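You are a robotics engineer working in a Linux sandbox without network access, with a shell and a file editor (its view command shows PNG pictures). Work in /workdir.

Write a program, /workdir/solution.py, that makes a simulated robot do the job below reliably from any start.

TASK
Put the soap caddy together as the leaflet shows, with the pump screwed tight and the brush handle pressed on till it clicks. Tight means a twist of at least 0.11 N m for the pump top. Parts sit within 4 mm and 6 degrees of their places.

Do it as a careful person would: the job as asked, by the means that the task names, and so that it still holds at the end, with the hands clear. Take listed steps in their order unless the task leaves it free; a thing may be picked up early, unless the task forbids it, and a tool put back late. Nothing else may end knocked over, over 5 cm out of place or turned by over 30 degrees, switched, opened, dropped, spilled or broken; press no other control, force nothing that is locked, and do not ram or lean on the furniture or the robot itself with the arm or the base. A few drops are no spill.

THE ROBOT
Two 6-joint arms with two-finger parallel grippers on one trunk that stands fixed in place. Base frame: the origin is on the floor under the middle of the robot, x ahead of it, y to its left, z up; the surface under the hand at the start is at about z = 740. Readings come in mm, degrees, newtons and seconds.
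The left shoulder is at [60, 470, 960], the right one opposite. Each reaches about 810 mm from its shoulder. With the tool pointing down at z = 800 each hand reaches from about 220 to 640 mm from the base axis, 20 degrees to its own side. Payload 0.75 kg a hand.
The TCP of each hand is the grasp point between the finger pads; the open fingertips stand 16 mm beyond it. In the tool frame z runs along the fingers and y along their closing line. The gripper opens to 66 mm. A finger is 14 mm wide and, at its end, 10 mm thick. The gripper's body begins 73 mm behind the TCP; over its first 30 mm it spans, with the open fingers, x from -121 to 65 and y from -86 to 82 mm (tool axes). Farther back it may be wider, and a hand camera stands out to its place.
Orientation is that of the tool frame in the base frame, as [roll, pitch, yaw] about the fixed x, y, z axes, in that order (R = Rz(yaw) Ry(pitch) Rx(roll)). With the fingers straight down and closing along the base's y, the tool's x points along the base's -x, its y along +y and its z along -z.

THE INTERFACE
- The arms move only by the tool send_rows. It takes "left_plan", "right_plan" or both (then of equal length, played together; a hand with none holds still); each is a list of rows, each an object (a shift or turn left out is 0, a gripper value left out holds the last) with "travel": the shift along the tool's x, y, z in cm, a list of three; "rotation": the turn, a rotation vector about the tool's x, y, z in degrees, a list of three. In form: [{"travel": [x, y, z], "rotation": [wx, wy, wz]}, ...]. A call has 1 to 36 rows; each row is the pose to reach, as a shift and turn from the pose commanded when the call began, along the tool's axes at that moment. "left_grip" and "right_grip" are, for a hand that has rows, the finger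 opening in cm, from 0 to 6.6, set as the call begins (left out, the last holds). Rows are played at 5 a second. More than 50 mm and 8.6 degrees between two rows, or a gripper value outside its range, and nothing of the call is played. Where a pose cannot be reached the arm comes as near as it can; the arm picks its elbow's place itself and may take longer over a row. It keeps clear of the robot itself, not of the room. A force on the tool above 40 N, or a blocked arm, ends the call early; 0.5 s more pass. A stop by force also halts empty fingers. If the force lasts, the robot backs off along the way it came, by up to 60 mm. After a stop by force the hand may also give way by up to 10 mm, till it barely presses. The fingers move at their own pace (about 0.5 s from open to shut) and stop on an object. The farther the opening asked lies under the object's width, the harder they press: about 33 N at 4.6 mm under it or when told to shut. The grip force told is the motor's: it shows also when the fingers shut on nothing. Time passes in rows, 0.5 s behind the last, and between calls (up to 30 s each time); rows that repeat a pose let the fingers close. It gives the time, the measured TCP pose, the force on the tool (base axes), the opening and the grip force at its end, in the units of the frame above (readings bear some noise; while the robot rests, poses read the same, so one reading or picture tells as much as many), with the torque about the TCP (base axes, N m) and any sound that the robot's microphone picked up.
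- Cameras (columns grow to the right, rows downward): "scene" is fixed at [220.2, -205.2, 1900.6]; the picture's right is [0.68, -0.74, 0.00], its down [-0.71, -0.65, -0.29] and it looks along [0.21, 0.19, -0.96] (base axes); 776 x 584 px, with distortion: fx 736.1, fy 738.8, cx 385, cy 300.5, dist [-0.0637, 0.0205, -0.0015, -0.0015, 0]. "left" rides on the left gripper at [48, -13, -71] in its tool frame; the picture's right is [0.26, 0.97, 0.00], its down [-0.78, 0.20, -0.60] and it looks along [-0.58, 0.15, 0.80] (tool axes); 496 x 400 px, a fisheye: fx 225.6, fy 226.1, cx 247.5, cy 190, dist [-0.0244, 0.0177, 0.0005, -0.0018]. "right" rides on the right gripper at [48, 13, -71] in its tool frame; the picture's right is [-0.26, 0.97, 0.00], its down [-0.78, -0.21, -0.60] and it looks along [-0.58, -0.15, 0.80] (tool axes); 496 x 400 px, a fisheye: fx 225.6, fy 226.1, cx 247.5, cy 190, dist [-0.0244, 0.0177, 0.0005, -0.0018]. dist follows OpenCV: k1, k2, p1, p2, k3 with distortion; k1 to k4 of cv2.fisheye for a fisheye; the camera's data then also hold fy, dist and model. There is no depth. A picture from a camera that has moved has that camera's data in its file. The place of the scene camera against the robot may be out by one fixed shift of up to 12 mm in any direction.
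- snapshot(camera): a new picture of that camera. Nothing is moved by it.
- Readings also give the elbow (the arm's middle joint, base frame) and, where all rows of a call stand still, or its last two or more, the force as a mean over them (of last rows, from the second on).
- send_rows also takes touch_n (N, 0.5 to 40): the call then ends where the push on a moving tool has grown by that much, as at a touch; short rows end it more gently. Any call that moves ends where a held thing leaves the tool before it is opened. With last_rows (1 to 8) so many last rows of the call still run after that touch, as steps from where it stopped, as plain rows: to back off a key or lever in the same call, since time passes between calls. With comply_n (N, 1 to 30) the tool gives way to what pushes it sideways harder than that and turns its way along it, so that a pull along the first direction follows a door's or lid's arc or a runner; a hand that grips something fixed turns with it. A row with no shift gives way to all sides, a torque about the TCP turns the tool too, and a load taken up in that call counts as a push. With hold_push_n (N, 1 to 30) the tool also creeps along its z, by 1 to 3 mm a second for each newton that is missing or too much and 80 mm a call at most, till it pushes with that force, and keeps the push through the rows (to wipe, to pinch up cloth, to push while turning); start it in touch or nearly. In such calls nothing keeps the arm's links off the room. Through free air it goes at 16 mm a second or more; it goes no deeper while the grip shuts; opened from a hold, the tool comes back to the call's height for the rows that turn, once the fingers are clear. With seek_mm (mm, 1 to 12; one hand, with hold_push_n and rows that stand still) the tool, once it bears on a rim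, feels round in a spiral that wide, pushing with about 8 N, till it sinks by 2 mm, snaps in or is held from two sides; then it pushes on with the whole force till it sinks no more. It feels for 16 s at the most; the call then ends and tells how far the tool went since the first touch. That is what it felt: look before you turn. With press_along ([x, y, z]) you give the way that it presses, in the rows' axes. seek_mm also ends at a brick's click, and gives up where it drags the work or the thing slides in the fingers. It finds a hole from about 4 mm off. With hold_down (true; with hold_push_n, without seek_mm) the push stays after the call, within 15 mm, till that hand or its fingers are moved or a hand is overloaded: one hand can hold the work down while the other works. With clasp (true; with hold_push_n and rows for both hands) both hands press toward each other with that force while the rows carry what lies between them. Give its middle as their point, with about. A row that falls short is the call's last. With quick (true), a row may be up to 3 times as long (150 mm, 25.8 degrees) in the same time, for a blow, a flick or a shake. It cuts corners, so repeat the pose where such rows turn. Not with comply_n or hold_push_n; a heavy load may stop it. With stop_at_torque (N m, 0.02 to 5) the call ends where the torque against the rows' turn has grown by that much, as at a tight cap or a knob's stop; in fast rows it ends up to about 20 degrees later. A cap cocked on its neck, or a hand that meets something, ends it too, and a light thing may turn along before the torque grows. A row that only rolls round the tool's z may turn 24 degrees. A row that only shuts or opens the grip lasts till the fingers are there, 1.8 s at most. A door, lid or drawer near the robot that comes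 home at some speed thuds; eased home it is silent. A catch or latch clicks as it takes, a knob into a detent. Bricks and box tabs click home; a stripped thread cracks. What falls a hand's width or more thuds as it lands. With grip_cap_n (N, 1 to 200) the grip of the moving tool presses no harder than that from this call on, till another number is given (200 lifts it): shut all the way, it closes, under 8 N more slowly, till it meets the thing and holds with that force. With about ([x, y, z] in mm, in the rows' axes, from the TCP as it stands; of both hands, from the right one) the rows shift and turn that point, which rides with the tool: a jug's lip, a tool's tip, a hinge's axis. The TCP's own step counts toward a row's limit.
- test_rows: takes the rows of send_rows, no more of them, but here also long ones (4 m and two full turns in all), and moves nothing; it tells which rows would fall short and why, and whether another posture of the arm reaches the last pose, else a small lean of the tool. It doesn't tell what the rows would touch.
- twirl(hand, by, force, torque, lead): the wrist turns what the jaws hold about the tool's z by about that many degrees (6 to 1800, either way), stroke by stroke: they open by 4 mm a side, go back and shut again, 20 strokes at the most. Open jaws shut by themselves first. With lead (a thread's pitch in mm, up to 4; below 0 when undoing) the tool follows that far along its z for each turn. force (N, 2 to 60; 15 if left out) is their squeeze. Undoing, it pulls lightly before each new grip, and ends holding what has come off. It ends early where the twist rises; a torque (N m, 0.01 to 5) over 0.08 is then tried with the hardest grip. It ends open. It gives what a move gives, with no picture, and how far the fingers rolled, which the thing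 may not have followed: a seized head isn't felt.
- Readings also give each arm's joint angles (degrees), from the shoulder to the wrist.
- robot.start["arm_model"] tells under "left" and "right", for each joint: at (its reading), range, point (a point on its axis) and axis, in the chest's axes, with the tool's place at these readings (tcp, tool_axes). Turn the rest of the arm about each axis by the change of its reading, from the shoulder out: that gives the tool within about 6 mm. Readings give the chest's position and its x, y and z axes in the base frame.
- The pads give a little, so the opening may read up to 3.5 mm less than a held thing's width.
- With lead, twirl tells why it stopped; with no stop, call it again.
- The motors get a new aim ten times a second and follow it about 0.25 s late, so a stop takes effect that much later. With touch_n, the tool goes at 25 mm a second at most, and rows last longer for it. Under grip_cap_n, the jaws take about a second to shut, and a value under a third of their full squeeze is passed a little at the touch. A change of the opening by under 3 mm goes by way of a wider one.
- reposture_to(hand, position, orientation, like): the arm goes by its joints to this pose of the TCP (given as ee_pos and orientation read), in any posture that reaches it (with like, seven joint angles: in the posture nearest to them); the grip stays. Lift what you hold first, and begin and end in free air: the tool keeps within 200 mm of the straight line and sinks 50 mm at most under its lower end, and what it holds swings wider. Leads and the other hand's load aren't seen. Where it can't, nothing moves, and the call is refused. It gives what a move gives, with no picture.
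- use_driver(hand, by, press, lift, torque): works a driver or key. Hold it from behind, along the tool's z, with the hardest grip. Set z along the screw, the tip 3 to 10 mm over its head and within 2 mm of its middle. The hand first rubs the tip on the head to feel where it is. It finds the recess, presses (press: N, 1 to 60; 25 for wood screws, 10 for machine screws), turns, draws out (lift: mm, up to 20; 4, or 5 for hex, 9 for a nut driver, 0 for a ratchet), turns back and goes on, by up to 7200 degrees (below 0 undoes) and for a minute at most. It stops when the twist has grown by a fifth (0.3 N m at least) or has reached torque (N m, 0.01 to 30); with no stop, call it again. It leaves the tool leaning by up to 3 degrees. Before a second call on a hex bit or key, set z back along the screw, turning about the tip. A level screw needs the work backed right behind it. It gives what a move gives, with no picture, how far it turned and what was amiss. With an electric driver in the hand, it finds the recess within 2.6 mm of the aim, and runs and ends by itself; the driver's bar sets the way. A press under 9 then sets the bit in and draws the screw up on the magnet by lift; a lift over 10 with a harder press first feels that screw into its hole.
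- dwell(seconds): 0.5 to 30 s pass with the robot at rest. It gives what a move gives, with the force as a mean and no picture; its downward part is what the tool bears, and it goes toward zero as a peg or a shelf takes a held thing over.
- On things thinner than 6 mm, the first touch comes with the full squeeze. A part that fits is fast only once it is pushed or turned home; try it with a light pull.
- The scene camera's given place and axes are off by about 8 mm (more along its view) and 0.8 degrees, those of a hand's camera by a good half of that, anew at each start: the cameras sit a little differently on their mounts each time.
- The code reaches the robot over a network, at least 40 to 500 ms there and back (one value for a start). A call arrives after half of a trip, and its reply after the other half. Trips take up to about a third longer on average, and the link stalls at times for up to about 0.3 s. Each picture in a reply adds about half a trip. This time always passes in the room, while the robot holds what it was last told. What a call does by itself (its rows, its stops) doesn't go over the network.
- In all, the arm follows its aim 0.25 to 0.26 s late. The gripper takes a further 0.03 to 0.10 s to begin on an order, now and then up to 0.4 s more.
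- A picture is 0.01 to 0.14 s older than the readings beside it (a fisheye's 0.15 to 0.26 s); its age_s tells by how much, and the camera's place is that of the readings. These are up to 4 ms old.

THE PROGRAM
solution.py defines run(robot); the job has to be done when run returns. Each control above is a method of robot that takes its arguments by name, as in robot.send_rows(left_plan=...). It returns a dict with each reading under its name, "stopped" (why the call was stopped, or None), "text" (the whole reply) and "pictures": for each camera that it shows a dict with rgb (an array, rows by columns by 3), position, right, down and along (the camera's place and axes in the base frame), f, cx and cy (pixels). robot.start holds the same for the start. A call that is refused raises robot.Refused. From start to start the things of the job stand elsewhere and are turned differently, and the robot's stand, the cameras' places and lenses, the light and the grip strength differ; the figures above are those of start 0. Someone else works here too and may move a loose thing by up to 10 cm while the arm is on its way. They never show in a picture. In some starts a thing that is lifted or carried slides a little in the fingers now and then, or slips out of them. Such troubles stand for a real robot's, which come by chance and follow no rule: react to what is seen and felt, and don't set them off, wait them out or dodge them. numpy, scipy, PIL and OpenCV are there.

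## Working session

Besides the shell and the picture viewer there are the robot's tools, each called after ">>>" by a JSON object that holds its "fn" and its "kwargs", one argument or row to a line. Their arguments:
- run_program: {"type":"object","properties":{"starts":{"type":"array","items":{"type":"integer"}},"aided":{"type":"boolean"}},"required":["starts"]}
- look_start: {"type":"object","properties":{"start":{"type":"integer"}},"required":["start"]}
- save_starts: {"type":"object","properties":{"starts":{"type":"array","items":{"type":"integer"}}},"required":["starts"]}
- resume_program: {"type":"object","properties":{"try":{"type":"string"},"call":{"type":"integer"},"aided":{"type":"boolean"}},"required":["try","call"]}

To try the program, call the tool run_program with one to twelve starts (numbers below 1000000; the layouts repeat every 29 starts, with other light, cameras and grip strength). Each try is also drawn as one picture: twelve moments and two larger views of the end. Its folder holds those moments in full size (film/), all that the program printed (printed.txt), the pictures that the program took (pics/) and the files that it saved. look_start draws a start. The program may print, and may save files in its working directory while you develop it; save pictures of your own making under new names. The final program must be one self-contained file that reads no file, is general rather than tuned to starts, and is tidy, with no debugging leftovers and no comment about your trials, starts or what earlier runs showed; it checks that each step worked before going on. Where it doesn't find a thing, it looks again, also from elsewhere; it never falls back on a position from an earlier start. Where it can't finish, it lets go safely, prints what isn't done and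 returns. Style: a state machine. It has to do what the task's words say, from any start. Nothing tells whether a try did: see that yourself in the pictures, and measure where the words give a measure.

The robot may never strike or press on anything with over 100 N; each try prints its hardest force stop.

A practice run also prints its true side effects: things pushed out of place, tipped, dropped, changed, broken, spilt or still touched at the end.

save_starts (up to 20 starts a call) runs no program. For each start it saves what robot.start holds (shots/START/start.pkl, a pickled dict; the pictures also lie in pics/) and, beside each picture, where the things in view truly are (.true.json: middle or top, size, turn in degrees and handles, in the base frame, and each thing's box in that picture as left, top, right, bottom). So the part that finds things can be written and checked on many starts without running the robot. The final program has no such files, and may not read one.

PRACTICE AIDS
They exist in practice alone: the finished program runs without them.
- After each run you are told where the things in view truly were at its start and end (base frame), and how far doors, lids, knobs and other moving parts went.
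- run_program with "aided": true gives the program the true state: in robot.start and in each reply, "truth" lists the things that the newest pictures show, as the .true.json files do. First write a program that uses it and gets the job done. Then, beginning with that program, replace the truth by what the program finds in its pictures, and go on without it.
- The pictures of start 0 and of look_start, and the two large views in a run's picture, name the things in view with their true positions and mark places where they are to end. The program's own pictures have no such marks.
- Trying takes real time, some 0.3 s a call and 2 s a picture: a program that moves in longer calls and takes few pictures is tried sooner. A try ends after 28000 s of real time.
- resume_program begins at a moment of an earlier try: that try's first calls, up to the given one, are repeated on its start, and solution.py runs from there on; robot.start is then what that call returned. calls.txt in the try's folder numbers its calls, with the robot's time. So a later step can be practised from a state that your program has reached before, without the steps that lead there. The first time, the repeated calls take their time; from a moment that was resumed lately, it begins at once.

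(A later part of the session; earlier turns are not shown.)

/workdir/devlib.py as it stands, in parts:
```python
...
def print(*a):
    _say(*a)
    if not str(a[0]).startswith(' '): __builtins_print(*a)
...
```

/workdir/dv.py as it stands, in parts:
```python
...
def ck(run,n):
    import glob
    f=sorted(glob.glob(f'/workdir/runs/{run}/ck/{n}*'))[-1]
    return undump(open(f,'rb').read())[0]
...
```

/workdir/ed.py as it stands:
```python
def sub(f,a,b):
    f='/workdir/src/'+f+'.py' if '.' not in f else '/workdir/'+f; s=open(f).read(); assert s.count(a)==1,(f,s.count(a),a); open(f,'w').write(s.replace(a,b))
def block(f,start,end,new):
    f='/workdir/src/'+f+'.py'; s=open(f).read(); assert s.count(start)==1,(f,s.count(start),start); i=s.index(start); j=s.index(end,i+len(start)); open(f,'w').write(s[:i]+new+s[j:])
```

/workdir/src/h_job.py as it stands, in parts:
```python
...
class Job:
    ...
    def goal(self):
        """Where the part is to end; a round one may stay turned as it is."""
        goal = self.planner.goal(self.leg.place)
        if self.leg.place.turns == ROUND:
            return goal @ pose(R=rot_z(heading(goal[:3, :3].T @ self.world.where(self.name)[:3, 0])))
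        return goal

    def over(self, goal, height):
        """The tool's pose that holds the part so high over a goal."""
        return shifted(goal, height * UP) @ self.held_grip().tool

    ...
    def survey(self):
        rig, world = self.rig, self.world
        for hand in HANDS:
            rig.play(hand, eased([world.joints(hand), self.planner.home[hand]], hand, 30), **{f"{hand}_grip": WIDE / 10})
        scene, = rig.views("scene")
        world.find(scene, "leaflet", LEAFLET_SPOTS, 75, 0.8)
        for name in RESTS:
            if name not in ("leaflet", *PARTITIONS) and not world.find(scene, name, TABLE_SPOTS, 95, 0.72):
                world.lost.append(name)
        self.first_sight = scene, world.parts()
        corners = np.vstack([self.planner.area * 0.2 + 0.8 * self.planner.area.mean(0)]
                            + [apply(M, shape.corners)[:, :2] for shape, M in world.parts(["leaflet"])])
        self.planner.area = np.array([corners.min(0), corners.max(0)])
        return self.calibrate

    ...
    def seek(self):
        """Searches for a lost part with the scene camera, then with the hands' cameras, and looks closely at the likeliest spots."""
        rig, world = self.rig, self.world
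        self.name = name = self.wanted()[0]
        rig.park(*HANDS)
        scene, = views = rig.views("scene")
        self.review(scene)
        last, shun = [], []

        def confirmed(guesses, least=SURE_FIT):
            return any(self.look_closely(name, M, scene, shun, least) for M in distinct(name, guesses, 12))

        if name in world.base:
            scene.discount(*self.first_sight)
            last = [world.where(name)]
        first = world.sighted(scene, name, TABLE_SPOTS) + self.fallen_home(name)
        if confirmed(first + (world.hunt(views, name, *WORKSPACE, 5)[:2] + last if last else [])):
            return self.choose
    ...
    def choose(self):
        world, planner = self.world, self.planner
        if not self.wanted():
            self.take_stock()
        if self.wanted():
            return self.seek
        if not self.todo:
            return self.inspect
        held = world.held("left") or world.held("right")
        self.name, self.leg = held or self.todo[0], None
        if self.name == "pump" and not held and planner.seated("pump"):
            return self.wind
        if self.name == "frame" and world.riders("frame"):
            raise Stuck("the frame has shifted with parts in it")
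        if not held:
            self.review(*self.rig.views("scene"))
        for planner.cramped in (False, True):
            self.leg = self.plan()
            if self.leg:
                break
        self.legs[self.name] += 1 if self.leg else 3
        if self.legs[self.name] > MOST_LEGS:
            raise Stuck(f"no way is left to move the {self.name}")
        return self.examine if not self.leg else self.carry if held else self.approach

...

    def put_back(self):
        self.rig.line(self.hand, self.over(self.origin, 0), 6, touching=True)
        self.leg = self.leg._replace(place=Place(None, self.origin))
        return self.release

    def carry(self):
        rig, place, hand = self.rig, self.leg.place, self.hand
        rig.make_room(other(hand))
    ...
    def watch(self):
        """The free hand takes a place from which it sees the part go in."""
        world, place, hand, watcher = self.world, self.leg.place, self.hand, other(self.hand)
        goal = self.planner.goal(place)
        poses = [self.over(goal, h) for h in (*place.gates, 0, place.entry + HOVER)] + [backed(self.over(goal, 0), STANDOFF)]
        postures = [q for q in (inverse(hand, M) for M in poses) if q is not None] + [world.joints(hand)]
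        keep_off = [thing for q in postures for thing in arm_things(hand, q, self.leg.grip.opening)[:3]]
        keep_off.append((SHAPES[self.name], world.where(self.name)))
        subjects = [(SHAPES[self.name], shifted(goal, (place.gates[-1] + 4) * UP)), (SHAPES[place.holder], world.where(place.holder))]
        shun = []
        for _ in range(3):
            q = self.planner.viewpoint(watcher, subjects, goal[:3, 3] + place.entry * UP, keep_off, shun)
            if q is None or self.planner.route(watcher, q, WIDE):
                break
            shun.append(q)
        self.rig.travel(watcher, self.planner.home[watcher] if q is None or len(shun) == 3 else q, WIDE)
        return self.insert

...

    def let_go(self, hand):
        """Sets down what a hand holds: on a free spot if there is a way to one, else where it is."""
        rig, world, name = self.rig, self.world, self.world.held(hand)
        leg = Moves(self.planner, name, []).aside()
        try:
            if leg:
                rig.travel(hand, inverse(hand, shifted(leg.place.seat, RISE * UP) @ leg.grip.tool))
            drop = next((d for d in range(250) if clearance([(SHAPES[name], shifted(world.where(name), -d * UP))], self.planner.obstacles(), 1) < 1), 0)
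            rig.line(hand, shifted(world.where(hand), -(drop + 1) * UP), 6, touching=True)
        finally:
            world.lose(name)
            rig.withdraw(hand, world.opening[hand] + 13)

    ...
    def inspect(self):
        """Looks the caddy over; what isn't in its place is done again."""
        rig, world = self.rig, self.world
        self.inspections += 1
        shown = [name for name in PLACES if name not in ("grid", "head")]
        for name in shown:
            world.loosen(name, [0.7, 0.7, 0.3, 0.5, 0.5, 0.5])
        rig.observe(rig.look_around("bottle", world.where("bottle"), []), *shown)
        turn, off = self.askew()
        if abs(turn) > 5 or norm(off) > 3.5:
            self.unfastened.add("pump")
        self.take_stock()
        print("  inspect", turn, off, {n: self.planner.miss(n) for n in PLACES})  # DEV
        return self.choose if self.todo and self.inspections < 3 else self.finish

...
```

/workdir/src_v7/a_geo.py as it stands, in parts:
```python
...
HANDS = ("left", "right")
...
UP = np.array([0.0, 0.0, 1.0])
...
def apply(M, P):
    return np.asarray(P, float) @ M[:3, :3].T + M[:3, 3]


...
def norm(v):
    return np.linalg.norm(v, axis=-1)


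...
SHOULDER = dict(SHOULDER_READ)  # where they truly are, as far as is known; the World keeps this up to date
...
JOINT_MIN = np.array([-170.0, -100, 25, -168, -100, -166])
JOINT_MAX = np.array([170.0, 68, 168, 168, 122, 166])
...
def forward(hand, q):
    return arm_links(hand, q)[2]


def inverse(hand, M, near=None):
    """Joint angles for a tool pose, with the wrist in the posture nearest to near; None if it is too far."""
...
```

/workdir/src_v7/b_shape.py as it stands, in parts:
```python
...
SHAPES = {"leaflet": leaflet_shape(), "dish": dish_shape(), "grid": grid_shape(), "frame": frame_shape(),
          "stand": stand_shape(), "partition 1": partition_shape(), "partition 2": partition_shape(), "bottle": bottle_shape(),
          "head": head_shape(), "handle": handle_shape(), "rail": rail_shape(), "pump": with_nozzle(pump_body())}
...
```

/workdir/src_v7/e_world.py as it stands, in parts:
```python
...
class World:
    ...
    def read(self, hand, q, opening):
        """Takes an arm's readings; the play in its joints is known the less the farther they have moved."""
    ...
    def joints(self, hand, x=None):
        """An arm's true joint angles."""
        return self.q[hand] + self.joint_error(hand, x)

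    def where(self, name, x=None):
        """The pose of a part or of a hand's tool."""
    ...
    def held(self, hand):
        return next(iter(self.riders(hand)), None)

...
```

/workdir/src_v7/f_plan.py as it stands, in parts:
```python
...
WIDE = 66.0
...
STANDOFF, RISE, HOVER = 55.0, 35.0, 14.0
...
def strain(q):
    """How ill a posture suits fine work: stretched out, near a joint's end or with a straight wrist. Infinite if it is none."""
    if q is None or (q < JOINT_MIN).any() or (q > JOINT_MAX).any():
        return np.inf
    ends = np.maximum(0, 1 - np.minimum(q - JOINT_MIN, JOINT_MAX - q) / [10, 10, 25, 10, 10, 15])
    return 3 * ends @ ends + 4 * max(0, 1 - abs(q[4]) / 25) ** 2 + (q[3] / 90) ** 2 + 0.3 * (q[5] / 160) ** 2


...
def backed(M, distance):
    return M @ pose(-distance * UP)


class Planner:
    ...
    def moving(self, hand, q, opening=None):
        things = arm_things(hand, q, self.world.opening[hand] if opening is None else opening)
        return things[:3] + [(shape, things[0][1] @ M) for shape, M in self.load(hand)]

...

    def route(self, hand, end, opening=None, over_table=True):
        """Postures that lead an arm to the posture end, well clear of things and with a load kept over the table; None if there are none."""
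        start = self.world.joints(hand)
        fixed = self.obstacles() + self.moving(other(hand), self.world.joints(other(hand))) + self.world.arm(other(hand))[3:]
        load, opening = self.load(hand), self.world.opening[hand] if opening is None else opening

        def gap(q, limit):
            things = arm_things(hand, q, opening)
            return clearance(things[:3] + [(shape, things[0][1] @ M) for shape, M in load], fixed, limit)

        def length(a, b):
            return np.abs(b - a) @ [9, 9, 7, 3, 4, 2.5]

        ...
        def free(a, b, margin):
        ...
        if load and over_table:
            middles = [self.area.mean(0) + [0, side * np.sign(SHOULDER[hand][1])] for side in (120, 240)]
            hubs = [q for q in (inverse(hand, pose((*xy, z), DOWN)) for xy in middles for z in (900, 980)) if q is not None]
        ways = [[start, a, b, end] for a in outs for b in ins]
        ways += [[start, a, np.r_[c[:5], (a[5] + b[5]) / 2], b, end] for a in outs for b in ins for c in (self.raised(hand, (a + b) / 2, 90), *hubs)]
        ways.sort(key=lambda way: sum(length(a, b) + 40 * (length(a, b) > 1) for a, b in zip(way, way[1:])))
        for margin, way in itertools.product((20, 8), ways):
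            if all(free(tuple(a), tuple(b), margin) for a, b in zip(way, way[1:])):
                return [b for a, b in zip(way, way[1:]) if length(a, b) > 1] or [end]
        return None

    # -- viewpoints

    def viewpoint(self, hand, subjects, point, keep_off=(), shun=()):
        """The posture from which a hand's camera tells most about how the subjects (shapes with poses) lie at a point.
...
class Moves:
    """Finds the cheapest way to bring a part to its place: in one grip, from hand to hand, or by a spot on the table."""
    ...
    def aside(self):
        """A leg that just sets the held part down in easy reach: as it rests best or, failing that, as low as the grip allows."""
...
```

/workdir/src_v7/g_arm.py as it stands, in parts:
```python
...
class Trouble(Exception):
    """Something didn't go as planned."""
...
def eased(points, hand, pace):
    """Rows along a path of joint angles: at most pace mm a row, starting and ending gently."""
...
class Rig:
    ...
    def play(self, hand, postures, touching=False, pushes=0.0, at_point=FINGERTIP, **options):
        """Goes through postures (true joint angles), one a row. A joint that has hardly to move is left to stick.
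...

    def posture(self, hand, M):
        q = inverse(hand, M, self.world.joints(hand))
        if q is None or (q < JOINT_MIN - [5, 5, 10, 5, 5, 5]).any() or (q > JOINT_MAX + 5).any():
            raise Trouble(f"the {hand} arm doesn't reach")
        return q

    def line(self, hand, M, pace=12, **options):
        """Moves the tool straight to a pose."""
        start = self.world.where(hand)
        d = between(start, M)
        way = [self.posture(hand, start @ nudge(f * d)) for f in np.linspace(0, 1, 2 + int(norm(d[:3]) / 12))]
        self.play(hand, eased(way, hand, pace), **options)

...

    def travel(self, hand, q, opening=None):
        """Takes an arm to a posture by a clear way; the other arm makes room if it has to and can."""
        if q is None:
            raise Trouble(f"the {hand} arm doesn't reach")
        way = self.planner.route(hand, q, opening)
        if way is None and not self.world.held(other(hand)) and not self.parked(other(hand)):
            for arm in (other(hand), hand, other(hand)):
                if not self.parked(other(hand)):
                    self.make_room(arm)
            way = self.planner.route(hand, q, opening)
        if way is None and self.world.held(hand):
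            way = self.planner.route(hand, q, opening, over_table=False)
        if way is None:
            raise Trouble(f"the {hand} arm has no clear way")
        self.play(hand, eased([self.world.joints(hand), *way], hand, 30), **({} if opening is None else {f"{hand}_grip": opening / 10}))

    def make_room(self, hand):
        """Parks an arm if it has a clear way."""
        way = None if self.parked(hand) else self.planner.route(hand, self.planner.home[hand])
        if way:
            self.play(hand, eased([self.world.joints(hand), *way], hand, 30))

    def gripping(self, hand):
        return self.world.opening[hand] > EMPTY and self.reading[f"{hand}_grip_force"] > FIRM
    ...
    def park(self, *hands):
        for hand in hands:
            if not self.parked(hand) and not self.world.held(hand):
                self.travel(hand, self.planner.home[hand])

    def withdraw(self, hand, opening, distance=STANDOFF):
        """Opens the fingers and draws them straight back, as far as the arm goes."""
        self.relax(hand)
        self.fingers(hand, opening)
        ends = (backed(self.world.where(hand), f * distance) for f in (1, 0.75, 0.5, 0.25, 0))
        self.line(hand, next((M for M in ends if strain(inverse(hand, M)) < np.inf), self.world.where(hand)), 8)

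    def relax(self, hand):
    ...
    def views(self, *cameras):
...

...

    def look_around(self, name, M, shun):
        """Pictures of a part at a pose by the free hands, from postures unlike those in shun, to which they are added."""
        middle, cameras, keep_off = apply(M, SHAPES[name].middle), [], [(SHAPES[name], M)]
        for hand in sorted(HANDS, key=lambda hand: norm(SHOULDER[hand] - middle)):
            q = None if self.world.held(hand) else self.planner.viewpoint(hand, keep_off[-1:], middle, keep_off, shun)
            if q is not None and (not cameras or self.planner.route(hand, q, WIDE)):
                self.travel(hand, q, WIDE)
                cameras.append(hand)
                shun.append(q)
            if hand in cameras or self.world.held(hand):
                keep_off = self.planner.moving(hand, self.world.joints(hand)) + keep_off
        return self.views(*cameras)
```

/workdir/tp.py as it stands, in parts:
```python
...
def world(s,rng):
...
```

```bash
cd /workdir; grep -h -A9 'approach pump' runs/04[0-4]*/trace.txt | grep -E 'approach pump|slid' | cut -c1-150 | head -5; for r in runs/04[0-4]*; do grep -E 'approach pump|  slid|approach head' $r/trace.txt | awk -v r=$r '/approach pump/{p=1; l=$0; next} /approach head/{p=0} p&&/slid/{print r, l, $0}' | grep 'w 5' | sed 's/approach pump t=[0-9]* real=[0-9]*//' | cut -c1-190; done
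```

```text
216 approach pump t=453 real=1147 left cost 7.3 z [ 0.8 -0.5  0.3] at [-9.6  5.6 35. ] w 5 to None False
  slid [ 0.2  0.4 -0.9  0.5 -0.2  0. ] sunk 10.46981912766631 10.245550525050772
239 approach pump t=512 real=1231 left cost 2.1 z [ 0.9  0.2 -0.3] at [-5.9 -1.6 68.2] w 29.5 to bottle False
  slid [-2.  -0.4  0.4  0.2 -0.7 -0.3] sunk 27.91703081374292 24.933913891644988
231 approach pump t=550 real=1321 right cost 2.0 z [ 1.  -0.3 -0.2] at [-6.2  1.7 67.1] w 29.5 to bottle False
runs/040_start116 216  left cost 7.3 z [ 0.8 -0.5  0.3] at [-9.6  5.6 35. ] w 5 to None False   slid [ 0.2  0.4 -0.9  0.5 -0.2  0. ] sunk 10.46981912766631 10.245550525050772
runs/040_start174 248  left cost 7.1 z [ 0.8 -0.5  0.3] at [-9.6  5.6 35. ] w 5 to None False   slid [-7.4  4.2 -0.1  8.7 14.5  1.6] sunk 10.911528842447293 10.245550525050772
runs/040_start175 18  right cost 3.1 z [ 0.8 -0.2  0.5] at [-9.6  2.6 32.2] w 5 to None False   slid [-1.3  0.6 -1.1  1.2  0.2  0. ] sunk 15.785687046202183 14.203613855732685
runs/040_start175 18  right cost 3.1 z [ 0.8 -0.2  0.5] at [-9.6  2.6 32.2] w 5 to None False   slid [ 0.1 -0.1  0.4  0.3 -0.   0.1] sunk 11.031597599954065 10.506764247113313
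runs/040_start175 18  right cost 3.1 z [ 0.8 -0.2  0.5] at [-9.6  2.6 32.2] w 5 to None False   slid [-0.   0.2  0.7  0.2  0.1 -0.1] sunk 30.848626597692174 30.0
runs/040_start175 18  right cost 3.1 z [ 0.8 -0.2  0.5] at [-9.6  2.6 32.2] w 5 to None False   slid [ 0.  -0.2 -0.3 -0.   0.  -0.2] sunk 6.450212725151729 6.560758761669298
runs/040_start175 18  right cost 3.1 z [ 0.8 -0.2  0.5] at [-9.6  2.6 32.2] w 5 to None False   slid [ 0.3  0.1 -0.4 -0.3 -0.3  0. ] sunk 33.10423621235946 33.58361736443448
runs/040_start175 18  right cost 3.1 z [ 0.8 -0.2  0.5] at [-9.6  2.6 32.2] w 5 to None False   slid [ 0.3  1.8  0.4  0.7 -0.2 -0.1] sunk 25.816878291763203 24.95010996403876
runs/040_start176 207  right cost 7.1 z [ 0.7 -0.4  0.5] at [-8.6  5.  32.2] w 5 to None False   slid [-0.5  0.7 -0.5  0.7 -0.4 -0.1] sunk 15.252935504274753 14.335556006198404
runs/040_start31 220  right cost 7.2 z [ 0.7 -0.4  0.5] at [-8.6  5.  32.2] w 5 to None False   slid [-0.8  1.1 -0.2  0.9 -0.2  0.2] sunk 17.118663449883257 14.335556006198404
runs/041_start173 219  right cost 9.6 z [ 0.8 -0.5 -0.3] at [-9.6  5.6 41. ] w 5 to None False   slid [-0.8  1.2  0.8  0.8  0.7 -0.2] sunk 24.749622160143822 24.190446632294908
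runs/041_start177 231  right cost 7.4 z [0.7 0.7 0. ] at [-8.1 -8.1 38. ] w 5 to None False   slid [ 0.4  1.2 -0.6  0.9 -0.4  0.8] sunk 7.067982615477227 7.4692208514878455
runs/041_start178 18  right cost 3.8 z [ 0.9 -0.3 -0.3] at [-10.7   2.9  41. ] w 5 to None False   slid [-0.6 -0.4  1.8 -0.5 -1.8  1.5] sunk 26.87587076850975 24.248969838077475
runs/041_start178 18  right cost 3.8 z [ 0.9 -0.3 -0.3] at [-10.7   2.9  41. ] w 5 to None False   slid [-1.7 -0.2  1.3 -0.4  0.2 -0.3] sunk 9.469937015645705 7.698215928516365
runs/041_start178 18  right cost 3.8 z [ 0.9 -0.3 -0.3] at [-10.7   2.9  41. ] w 5 to None False   slid [-0.7 -0.1  0.5  0.   0.2 -0.1] sunk 36.27207676956647 35.95602601212765
runs/041_start178 18  right cost 3.8 z [ 0.9 -0.3 -0.3] at [-10.7   2.9  41. ] w 5 to None False   slid [-0.4  0.1  0.  -0.7  0.2  0.2] sunk 30.259462235808932 30.0
runs/041_start178 18  right cost 3.8 z [ 0.9 -0.3 -0.3] at [-10.7   2.9  41. ] w 5 to None False   slid [-0.3 -1.1 -1.3 -0.8  0.1  0.3] sunk 28.887209359846842 30.0
runs/041_start178 18  right cost 3.8 z [ 0.9 -0.3 -0.3] at [-10.7   2.9  41. ] w 5 to None False   slid [ 0.9  0.4 -0.7 -0.3 -0.   0.2] sunk 23.738868787403405 24.36
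runs/041_start179 222  right cost 8.5 z [0.9 0.  0.5] at [-10.    0.    8.3] w 5 to None False   slid [ 0.6  0.  -0.3  0.6 -0.4 -0.1] sunk 13.72650175747369 14.059097758865828
runs/041_start57 200  right cost 11.1 z [ 0.9 -0.2 -0.3] at [-10.7   2.9  41. ] w 5 to None False   slid [-2.9  1.3  0.4  0.7  1.3  0.5] sunk 26.102182372574813 24.24896983807748
runs/041_start81 242  right cost 9.5 z [0.8 0.2 0.5] at [-9.6 -2.6  8.3] w 5 to None False   slid [-1.3 -0.3  1.2 -0.2  0.6  0.1] sunk 14.507962587941762 14.021260914556215
runs/042_start184 18  left cost 6.2 z [ 0.7  0.7 -0. ] at [-8.1 -8.1 38. ] w 5 to None False   slid [ 0.  -0.1 -1.8 -0.2  0.1  0. ] sunk 7.418468223469237 7.4692208514878455
runs/042_start184 18  left cost 6.2 z [ 0.7  0.7 -0. ] at [-8.1 -8.1 38. ] w 5 to None False   slid [-0.1 -0.3  0.8 -0.6  0.4  0.1] sunk 12.365688292090304 12.087263672741436
runs/042_start184 18  left cost 6.2 z [ 0.7  0.7 -0. ] at [-8.1 -8.1 38. ] w 5 to None False   slid [ 0.9 -0.1 -1.  -0.  -0.7  0.1] sunk 11.798845510093157 13.275013747746893
runs/042_start184 18  left cost 6.2 z [ 0.7  0.7 -0. ] at [-8.1 -8.1 38. ] w 5 to None False   slid [-0.9  0.1  1.5 -0.   0.3  0.1] sunk 34.04382660028123 32.70426870548754
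runs/042_start184 18  left cost 6.2 z [ 0.7  0.7 -0. ] at [-8.1 -8.1 38. ] w 5 to None False   slid [-0.3 -1.9 -1.6 -1.2  0.3  0.1] sunk 32.416226448459604 33.50339529270773
runs/042_start184 18  left cost 6.2 z [ 0.7  0.7 -0. ] at [-8.1 -8.1 38. ] w 5 to None False   slid [-0.3 -0.6 -1.  -0.4  0.2  0. ] sunk 36.70968327628306 37.394751312094535
runs/042_start184 18  left cost 6.2 z [ 0.7  0.7 -0. ] at [-8.1 -8.1 38. ] w 5 to None False   slid [ 0.2 -0.4 -0.1  0.1 -0.6  0.3] sunk 24.774665143871914 24.73532308126765
runs/042_start185 193  right cost 10.5 z [ 0.6 -0.6  0.5] at [-7.   7.   8.3] w 5 to None True   slid [-0.2  0.3  0.6 -0.5 -2.  -0.3] sunk 14.237817377819056 14.138407984942713
runs/042_start187 214  right cost 6.3 z [0.9 0.2 0.3] at [-10.7  -2.9  35. ] w 5 to None False   slid [-1.8  0.2 -0.6  0.6  1.  -0.1] sunk 11.65453220348702 10.255469712471546
runs/042_start188 220  right cost 6.0 z [-0.9  0.3  0.3] at [10.7 -2.9 35. ] w 5 to None False   slid [ 2.6 -1.2 -0.7 -1.1 -0.3 -0.1] sunk 12.848767384950403 10.255469712471541
runs/042_start189 216  right cost 6.6 z [0.9 0.3 0.3] at [-10.7  -2.9  35. ] w 5 to None False   slid [-0.7 -0.2  1.3 -0.1  0.5 -1.4] sunk 11.244731154420059 10.255469712471546
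runs/042_start191 18  left cost 3.5 z [0.9 0.  0.5] at [-10.    0.   32.2] w 5 to None False   slid [ 0.5 -0.1 -1.2 -0.1 -0.  -0.1] sunk 14.383099726351087 14.241450700042298
runs/043_start191 18  left cost 3.7 z [0.9 0.  0.5] at [-10.    0.   32.2] w 5 to None False   slid [-0.5 -0.  -0.2 -0.6  0.1  0.2] sunk 14.757765394521174 14.241450700042298
runs/043_start191 18  left cost 3.7 z [0.9 0.  0.5] at [-10.    0.   32.2] w 5 to None False   slid [-0.9  0.1  0.8  0.  -0.2 -0.2] sunk 9.443554189917313 9.415662867272875
runs/043_start191 18  left cost 3.7 z [0.9 0.  0.5] at [-10.    0.   32.2] w 5 to None False   slid [-0.8  0.2 -0.   0.2  0.3 -0.1] sunk 30.142960385384868 30.0
runs/043_start191 18  left cost 3.7 z [0.9 0.  0.5] at [-10.    0.   32.2] w 5 to None False   slid [-0.3  0.8  1.2  0.1  0.5 -0.3] sunk 34.00222448201331 33.58361736443448
runs/043_start191 18  left cost 3.7 z [0.9 0.  0.5] at [-10.    0.   32.2] w 5 to None False   slid [ 0.1  1.1  0.7  0.4 -0.3  0. ] sunk 35.1333901739214 35.24758461577241
runs/043_start191 18  left cost 3.7 z [0.9 0.  0.5] at [-10.    0.   32.2] w 5 to None False   slid [ 0.4  0.9 -0.9  0.9 -0.6  0. ] sunk 23.552729433397957 24.427696755379586
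runs/043_start192 18  right cost 3.1 z [ 0.8 -0.2  0.5] at [-9.6  2.6 32.2] w 5 to None False   slid [-0.1  0.3 -0.4  0.6 -0.1  0.1] sunk 14.52265346435648 14.203613855732685
runs/043_start192 18  right cost 3.1 z [ 0.8 -0.2  0.5] at [-9.6  2.6 32.2] w 5 to None False   slid [-1.1 -0.1  1.3 -0.2 -0.3  0. ] sunk 9.219626867510955 7.698215928516365
runs/043_start192 18  right cost 3.1 z [ 0.8 -0.2  0.5] at [-9.6  2.6 32.2] w 5 to None False   slid [ 0.2  0.1 -1.2  0.2 -0.1  0. ] sunk 28.93160568740722 30.0
runs/043_start192 18  right cost 3.1 z [ 0.8 -0.2  0.5] at [-9.6  2.6 32.2] w 5 to None False   slid [-0.2 -1.1 -3.  -1.2  0.1  0.9] sunk 30.91166357244508 33.50339529270773
runs/043_start192 18  right cost 3.1 z [ 0.8 -0.2  0.5] at [-9.6  2.6 32.2] w 5 to None False   slid [-0.1 -0.4 -0.4  0.  -0.1  0.3] sunk 37.1293226299802 37.394751312094535
runs/043_start192 18  right cost 3.1 z [ 0.8 -0.2  0.5] at [-9.6  2.6 32.2] w 5 to None False   slid [ 0.4  0.5 -0.5  0.6 -0.3  0.3] sunk 23.946627399889948 24.427696755379586
runs/043_start199 18  left cost 3.2 z [ 1.   0.3 -0. ] at [-11.1  -3.   38. ] w 5 to None False   slid [ 0.6  1.2  1.4  0.8 -0.3  0.3] sunk 6.9850618343187545 7.496573836886437
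runs/043_start199 18  left cost 3.2 z [ 1.   0.3 -0. ] at [-11.1  -3.   38. ] w 5 to None False   slid [-1.2  0.2  2.  -0.   0.  -0.1] sunk 8.799243739541875 6.800000000000001
runs/043_start199 18  left cost 3.2 z [ 1.   0.3 -0. ] at [-11.1  -3.   38. ] w 5 to None False   slid [ 0.7 -0.  -0.3  0.1 -0.1  0. ] sunk 29.773928116923628 30.0
runs/043_start199 18  left cost 3.2 z [ 1.   0.3 -0. ] at [-11.1  -3.   38. ] w 5 to None False   slid [-0.5 -1.6 -0.3 -0.9  0.6 -0.3] sunk 33.88984132649218 33.58361736443448
runs/043_start199 18  left cost 3.2 z [ 1.   0.3 -0. ] at [-11.1  -3.   38. ] w 5 to None False   slid [-0.2 -0.6 -0.8 -0.2  0.3 -0.6] sunk 32.8414719517551 33.50339529270773
runs/043_start199 18  left cost 3.2 z [ 1.   0.3 -0. ] at [-11.1  -3.   38. ] w 5 to None False   slid [-1.2 -1.8  0.5 -1.3  0.5 -0.2] sunk 25.37178643445418 24.95010996403876
runs/043_start200 18  left cost 3.3 z [ 1.  0. -0.] at [-11.5   0.   38. ] w 5 to None False   slid [ 0.2  0.2 -0.7 -0.  -0.   0.2] sunk 7.208749667931958 7.377641290737886
runs/043_start200 18  left cost 3.3 z [ 1.  0. -0.] at [-11.5   0.   38. ] w 5 to None False   slid [ 0.3  0.1  0.7 -0.1 -0.1  0. ] sunk 8.387745135898193 7.698215928516365
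runs/043_start200 18  left cost 3.3 z [ 1.  0. -0.] at [-11.5   0.   38. ] w 5 to None False   slid [-0.3 -0.1 -0.6 -0.7 -0.1 -0.2] sunk 7.344922289289213 7.698215928516365
runs/043_start200 18  left cost 3.3 z [ 1.  0. -0.] at [-11.5   0.   38. ] w 5 to None False   slid [ 1.   0.2 -0.3  0.1 -0.1  0. ] sunk 29.77174707860577 30.0
runs/043_start200 18  left cost 3.3 z [ 1.  0. -0.] at [-11.5   0.   38. ] w 5 to None False   slid [ 0.4  0.2 -1.1  0.3 -0.1 -0.2] sunk 5.5193098954135635 6.560758761669298
runs/043_start200 18  left cost 3.3 z [ 1.  0. -0.] at [-11.5   0.   38. ] w 5 to None False   slid [-0.  -0.3 -0.5 -0.7  0.2 -0.5] sunk 39.375091329183185 39.80255888325765
runs/043_start200 18  left cost 3.3 z [ 1.  0. -0.] at [-11.5   0.   38. ] w 5 to None False   slid [  0.5   1.7 -34.   -0.3  -1.5   0.3] sunk 5.0 25.251601429260944
runs/043_start200 18  left cost 3.3 z [ 1.  0. -0.] at [-11.5   0.   38. ] w 5 to None False   slid [-1.3  0.6 -0.9 -0.1  0.4  0.1] sunk 25.152942493768165 25.251601429260944
runs/044_start189 244  right cost 6.3 z [0.9 0.2 0.3] at [-10.7  -2.9  35. ] w 5 to None False   slid [-1.6  0.3  1.2  0.5  0.5 -0.4] sunk 12.065811570092407 10.255469712471546
runs/044_start202 215  right cost 13.4 z [ 0.8 -0.5 -0.3] at [-9.6  5.6 41. ] w 5 to None True   slid [-1.7  1.4 -0.6  0.3  0.7 -0.1] sunk 25.41932404192117 24.190446632294908
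runs/044_start203 195  left cost 6.9 z [ 0.8 -0.5  0.3] at [-9.6  5.6 35. ] w 5 to None False   slid [-1.6  0.6  0.5  0.2  1.1  0.1] sunk 12.18610418390773 10.24555052505077
runs/044_start204 18  right cost 3.1 z [ 0.8 -0.2  0.5] at [-9.6  2.6 32.2] w 5 to None False   slid [-0.7  0.4 -0.6  0.8 -0.1 -0.2] sunk 15.124467161489852 14.203613855732685
runs/044_start204 18  right cost 3.1 z [ 0.8 -0.2  0.5] at [-9.6  2.6 32.2] w 5 to None False   slid [ 1.2 -0.  -1.   0.6 -0.  -0. ] sunk 10.360458553552533 10.506764247113313
runs/044_start204 18  right cost 3.1 z [ 0.8 -0.2  0.5] at [-9.6  2.6 32.2] w 5 to None False   slid [-0.9 -0.   1.8  0.   0.2 -0. ] sunk 31.867109618912522 30.0
runs/044_start204 18  right cost 3.1 z [ 0.8 -0.2  0.5] at [-9.6  2.6 32.2] w 5 to None False   slid [ 1.7  0.2 -0.8  0.4 -0.3  0. ] sunk 6.974005297963579 6.560758761669298
runs/044_start204 18  right cost 3.1 z [ 0.8 -0.2  0.5] at [-9.6  2.6 32.2] w 5 to None False   slid [ 0.1 -0.2  1.  -0.8  0.2 -0.1] sunk 34.075761453812035 33.58361736443448
runs/044_start204 18  right cost 3.1 z [ 0.8 -0.2  0.5] at [-9.6  2.6 32.2] w 5 to None False   slid [ 0.3  1.5 -0.   0.6 -0.2 -0.2] sunk 25.37943500455964 24.95010996403876
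runs/044_start205 277  right cost 6.6 z [ 0.8 -0.2  0.5] at [-9.6  2.6 32.2] w 5 to None False   slid [ 0.1  0.3 -0.7  0.5 -0.1 -0.1] sunk 14.489591238668172 14.203613855732685
runs/044_start206 228  right cost 7.0 z [0.9 0.5 0. ] at [-10.   -5.8  38. ] w 5 to None False   slid [-1.3 -0.4 -0.   0.3 -0.1  0.5] sunk 9.007655312887529 7.486304738420685
runs/044_start207 18  left cost 7.2 z [ 1.   0.3 -0. ] at [-11.1  -3.   38. ] w 5 to None False   slid [ 1.8  0.9  1.1  0.7 -1.9  0.6] sunk 7.176470278198007 7.496573836886437
runs/044_start207 18  left cost 7.2 z [ 1.   0.3 -0. ] at [-11.1  -3.   38. ] w 5 to None False   slid [-1.7 -0.   1.3  0.   0.2 -0.3] sunk 9.23002919201431 7.698215928516365
runs/044_start207 18  left cost 7.2 z [ 1.   0.3 -0. ] at [-11.1  -3.   38. ] w 5 to None False   slid [ 0.7  0.   0.2  0.7 -0.5 -0.1] sunk 7.409687698088399 6.800000000000001
runs/044_start207 18  left cost 7.2 z [ 1.   0.3 -0. ] at [-11.1  -3.   38. ] w 5 to None False   slid [ 0.   0.1  0.2 -0.   0.2 -0.1] sunk 36.09291267796521 35.95602601212765
runs/044_start207 18  left cost 7.2 z [ 1.   0.3 -0. ] at [-11.1  -3.   38. ] w 5 to None False   slid [-0.1 -0.3 -0.1 -0.7  0.2  0.4] sunk 30.066204449970343 30.0
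runs/044_start207 18  left cost 7.2 z [ 1.   0.3 -0. ] at [-11.1  -3.   38. ] w 5 to None False   slid [-0.1 -0.1 -2.3 -0.1  0.1  0.2] sunk 27.705623699814105 30.0
runs/044_start207 18  left cost 7.2 z [ 1.   0.3 -0. ] at [-11.1  -3.   38. ] w 5 to None False   slid [ 0.1 -1.2 -0.3 -0.7 -0.2 -0.1] sunk 24.24006485421954 24.36
runs/044_start208 265  right cost 10.8 z [ 0.7 -0.2  0.7] at [-7.9  2.1  5.9] w 5 to None True   slid [-1.4  0.1  0.4  0.1 -0.2 -0.4] sunk 17.37303347328005 16.66483922640698
```

```bash
cd /workdir; export OMP_NUM_THREADS=1 OPENBLAS_NUM_THREADS=1; cat > e1.py <<'E'
from ed import *
block('g_arm','    def posture(self, hand, M):','    def line(self',
'''    def within_reach(self, hand, M):
        """The posture for a pose, or None if a joint would have to go to its very end, and farther than it is."""
        now = self.world.joints(hand)
        q = inverse(hand, M, now)
        low, high = np.minimum(JOINT_MIN - [5, 5, 10, 5, 5, 5], now - 1.5), np.maximum(JOINT_MAX + 5, now + 1.5)
        return None if q is None or (q < low).any() or (q > high).any() else q

    def posture(self, hand, M):
        q = self.within_reach(hand, M)
        if q is None:
            raise Trouble(f"the {hand} arm doesn't reach")
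        return q

''')
sub('g_arm','''        ends = (backed(self.world.where(hand), f * distance) for f in (1, 0.75, 0.5, 0.25, 0))
        self.line(hand, next((M for M in ends if strain(inverse(hand, M)) < np.inf), self.world.where(hand)), 8)
''','''        ends = [backed(self.world.where(hand), f * distance) for f in (1, 0.75, 0.5, 0.25)]
        ends = [M for M in ends if self.within_reach(hand, M) is not None]
        if ends:
            self.line(hand, min(ends, key=lambda M: strain(inverse(hand, M)) == np.inf), 8)
''')
s=open('src/g_arm.py').read(); s=s[:s.index('    def look_around(self')]+'''    def take_viewpoint(self, hand, subjects, point, keep_off, shun):
        """Takes a hand to the best viewpoint that it has a clear way to, and adds it to shun. Gives whether there was one."""
        for _ in range(3):
            q = self.planner.viewpoint(hand, subjects, point, keep_off, shun)
            if q is None:
                break
            shun.append(q)
            way = self.planner.route(hand, q, WIDE)
            if way:
                self.follow(hand, way, WIDE)
                return True
        return False

    def look_around(self, name, M, shun):
        """Pictures of a part at a pose by the free hands, from postures unlike those in shun."""
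        middle, cameras, keep_off = apply(M, SHAPES[name].middle), [], [(SHAPES[name], M)]
        near, far = sorted(HANDS, key=lambda hand: norm(SHOULDER[hand] - middle))
        if not self.world.held(far):
            self.make_room(far)
        for hand in (near, far):
            if not self.world.held(hand) and self.take_viewpoint(hand, keep_off[-1:], middle, keep_off, shun):
                cameras.append(hand)
            if hand in cameras or self.world.held(hand):
                keep_off = self.planner.moving(hand, self.world.joints(hand)) + keep_off
        return self.views(*cameras)
'''; open('src/g_arm.py','w').write(s)
sub('g_arm','''        self.play(hand, eased([self.world.joints(hand), *way], hand, 30), **({} if opening is None else {f"{hand}_grip": opening / 10}))
''','''        self.follow(hand, way, opening)
''')
sub('g_arm','''        if way:
            self.play(hand, eased([self.world.joints(hand), *way], hand, 30))
''','''        if way:
            self.follow(hand, way)
''')
sub('g_arm','''    def travel(self, hand, q, opening=None):''','''    def follow(self, hand, way, opening=None):
        self.play(hand, eased([self.world.joints(hand), *way], hand, 30), **({} if opening is None else {f"{hand}_grip": opening / 10}))

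    def travel(self, hand, q, opening=None):''')
sub('h_job','''rig.play(hand, eased([world.joints(hand), self.planner.home[hand]], hand, 30), **{f"{hand}_grip": WIDE / 10})''','''rig.follow(hand, [self.planner.home[hand]], WIDE)''')
block('h_job','''        shun = []
        for _ in range(3):
            q = self.planner.viewpoint(watcher''','''        return self.insert''','''        if not self.rig.take_viewpoint(watcher, subjects, goal[:3, 3] + place.entry * UP, keep_off, []):
            self.rig.park(watcher)
''')
sub('f_plan','''    def route(self, hand, end, opening=None, over_table=True):
        """Postures that lead an arm to the posture end, well clear of things and with a load kept over the table; None if there are none."""
        start = self.world.joints(hand)
''','''    def route(self, hand, end, opening=None, over_table=True, by=None):
        """Postures that lead an arm to the posture end, well clear of things and with a load kept over the table; None if there are none.

        A hand that can't rise where it is draws back first; by is the posture that it has then.
        """
        start = self.world.joints(hand) if by is None else by
''')
sub('f_plan','''                return [b for a, b in zip(way, way[1:]) if length(a, b) > 1] or [end]
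        return None
''','''                return [b for a, b in zip(way, way[1:]) if length(a, b) > 1] or [end]
        back = inverse(hand, backed(forward(hand, start), STANDOFF), start)
        way = by is None and strain(back) < np.inf and free(tuple(start), tuple(back), 8) and self.route(hand, end, opening, over_table, back)
        return [back, *way] if way else None
''')
sub('h_job','''            return self.inspect
        held''','''            return self.inspect if self.inspections < 3 else self.finish
        held''')
sub('h_job','''return self.choose if self.todo and self.inspections < 3 else self.finish''','''return self.choose if self.todo and self.inspections < 3 else self.finish''')
sub('h_job','''    def put_back(self):
        self.rig.line(self.hand, self.over(self.origin, 0), 6, touching=True)
''','''    def put_back(self):
        """Sets the part down as it stood or, if the arm doesn't reach so, as it hangs."""
        if self.rig.within_reach(self.hand, self.over(self.origin, 0)) is None:
            self.let_go(self.hand, here=True)
            return self.choose
        self.rig.line(self.hand, self.over(self.origin, 0), 6, touching=True)
''')
sub('h_job','''    def let_go(self, hand):
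        """Sets down what a hand holds: on a free spot if there is a way to one, else where it is."""''','''    def let_go(self, hand, here=False):
        """Sets down what a hand holds: on a free spot if there is a way to one, else here where it is."""''')
sub('h_job','''        leg = Moves(self.planner, name, []).aside()''','''        leg = None if here else Moves(self.planner, name, []).aside()''')
E
python e1.py; ./mk.sh devlib.py; cat > t41.py <<'E'
from dv import *
j=ck('044_start189','557_inspect'); w=j.world; p=j.planner
t=time.time(); print(p.route('left',p.home['left']),time.time()-t)
j=ck('045_start206','060_recover'); w=j.world
print([j.rig.within_reach('left',backed(w.where('left'),d)) for d in (10,40,55)])
E
python t41.py; grep -n "def look_all" -A45 src/e_world.py; grep -n "def search_around" -A25 src/e_world.py; grep -n "def regain" -A25 src/e_world.py
```

```text
[array([-24.71,  33.83,  96.89, -63.04,  71.45,  21.81]), array([  0.  , -20.35, 126.27,   0.  ,  74.08,   0.  ])] 0.44165587425231934
[array([ -28.09,   46.96,   72.54,  -17.94,   66.48, -172.08]), array([ -27.16,   44.59,   71.02,  -17.36,   70.43, -172.51]), array([ -26.7 ,   43.55,   70.  ,  -17.1 ,   72.52, -172.73])]
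360:    def look_all(self, views, names):
361-        """Looks at all pictures. A fit to wrong edges spoils those after it, so if a named part fits ill the other order is tried too.
362-
363-        Gives the parts that were seen, and for each named part how well it fitted in the pictures that should show it.
364-        """
365-        before, results = self.saved(), []
366-        for order in (views, views[::-1])[:len(views)]:
367-            self.restore(before)
368-            looks = {view: self.look(view, names) for view in order}
369-            named = {name: [looks[view].get(name, 0) for view in views if self.shows(view, name)] for name in names}
370-            seen = {name for look in looks.values() for name in look if look[name] >= GOOD_FIT}
371-            results.append((np.mean(sum(named.values(), []) or [0]), self.saved(), seen, named))
372-            if min(sum(named.values(), [1])) > 0.85:
373-                break
374-        _, state, seen, named = max(results, key=lambda result: result[0], default=(0, before, set(), {}))
375-        self.restore(state)
376-        return seen, named
377-
378-    def colour_match(self, view, name):
379-        """How well a picture's colours suit a part, at points spread over what is in sight of it."""
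380-        eye, M = self.eye(view.camera), self.where(name)
381-        points = apply(M, SHAPES[name].skin[:, :3])
382-        rays = unit(points - eye[:3, 3])
383-        far, what = cast_all([(SHAPES[name], M)], eye[:3, 3], rays)
384-        uv, seen = in_sight(view.cam, apply(inv(eye), points))
385-        seen &= far < cast_all(self.scenery(view.camera, [name]), eye[:3, 3], rays)[0]
386-        col, row = np.rint(uv[seen]).astype(int).T
387-        return view.like[row, col, what[seen]]
388-
389-    def credible(self, views, name):
390-        """Whether a loose part rests on something, and where a hand's camera has it in sight and sees its colours."""
391-        M, views = self.where(name), [view for view in views if view.camera in HANDS]
392-        lowest = apply(M, SHAPES[name].corners)[:, 2].min() - TABLE
393-        rests = -8 < lowest < 6 or lowest > 0 and clearance([(SHAPES[name], M)], self.parts([name] + self.riders(name)), 6) < 6
394-        return rests and sum(self.edges(view, name, self.x, 1).telling.sum() for view in views) > 60 \
395-            and np.concatenate([self.colour_match(view, name) for view in views]).mean() > 0.35
396-
397-    def agreement(self, views, name):
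398-        """The share of a part's edges that the pictures bear out, all in all."""
399-        shares, lengths = np.array([self.fit(view, name)[:2] for view in views]).T
400-        return shares @ lengths**0.5 / (np.sum(lengths**0.5) + 0.5)
401-
402-    # -- searching
403-
404-    def search(self, view, name, poses, radius, cell=2.0):
405-        """The poses, each moved over the table to where the colours of the part and its riders suit best."""
541:    def search_around(self, views, name, M, least):
542-        """Searches for a part in any attitude around a pose. Gives whether it was found."""
543-        middle, reach = apply(M, SHAPES[name].middle)[:2], SHAPES[name].radius + 70
544-        poses = self.hunt(views, name, np.r_[middle - reach, TABLE], np.r_[middle + reach, TABLE + 175], 4)
545-        poses += [N for view in views if view.camera in HANDS for N in self.sighted(view, name, [middle])]
546-        return self.adopt(views, name, [M] + poses, None, [4, 4, 4, 6, 6, 6], least)
547-
548-    def regain(self, views, name):
549-        """Searches around for a part that doesn't fit where it was. Gives whether it was found."""
550-        M, holder, root = self.where(name), self.holder[name], self.root(name)
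551-        if holder in (*HANDS, "bottle"):
552-            sigma, now = [2, 1.5, 2, 4, 4, 4], self.agreement(views, name)
553-            found = self.adopt(views[::-1], name, [M], holder, sigma, max(now + 0.05, 0.85)) \
554-                or self.adopt(views, name, [M] + self.strayed(views, name), holder, sigma, max(now + 0.08, GOOD_FIT)) or now > FAIR_FIT
555-            if found or holder in HANDS:
556-                return found
557-        if holder is None and any(self.find(view, name, [apply(M, SHAPES[name].middle)[:2]], 130, 0.75) for view in views):
558-            return True
559-        if holder and root in self.known() and all(self.refine(view, root) < GOOD_FIT for view in views) and self.regain(views, root):
560-            M = self.where(name)
561-        return self.adopt(views, name, [M], holder, [3] * 6, 0.75) or len(views) > 1 and self.search_around(views, name, M, SURE_FIT) \
562-            or self.adopt(views, name, [M], holder, [3] * 6, FAIR_FIT)
548:    def regain(self, views, name):
549-        """Searches around for a part that doesn't fit where it was. Gives whether it was found."""
550-        M, holder, root = self.where(name), self.holder[name], self.root(name)
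551-        if holder in (*HANDS, "bottle"):
552-            sigma, now = [2, 1.5, 2, 4, 4, 4], self.agreement(views, name)
553-            found = self.adopt(views[::-1], name, [M], holder, sigma, max(now + 0.05, 0.85)) \
554-                or self.adopt(views, name, [M] + self.strayed(views, name), holder, sigma, max(now + 0.08, GOOD_FIT)) or now > FAIR_FIT
555-            if found or holder in HANDS:
556-                return found
557-        if holder is None and any(self.find(view, name, [apply(M, SHAPES[name].middle)[:2]], 130, 0.75) for view in views):
558-            return True
559-        if holder and root in self.known() and all(self.refine(view, root) < GOOD_FIT for view in views) and self.regain(views, root):
560-            M = self.where(name)
561-        return self.adopt(views, name, [M], holder, [3] * 6, 0.75) or len(views) > 1 and self.search_around(views, name, M, SURE_FIT) \
562-            or self.adopt(views, name, [M], holder, [3] * 6, FAIR_FIT)
```

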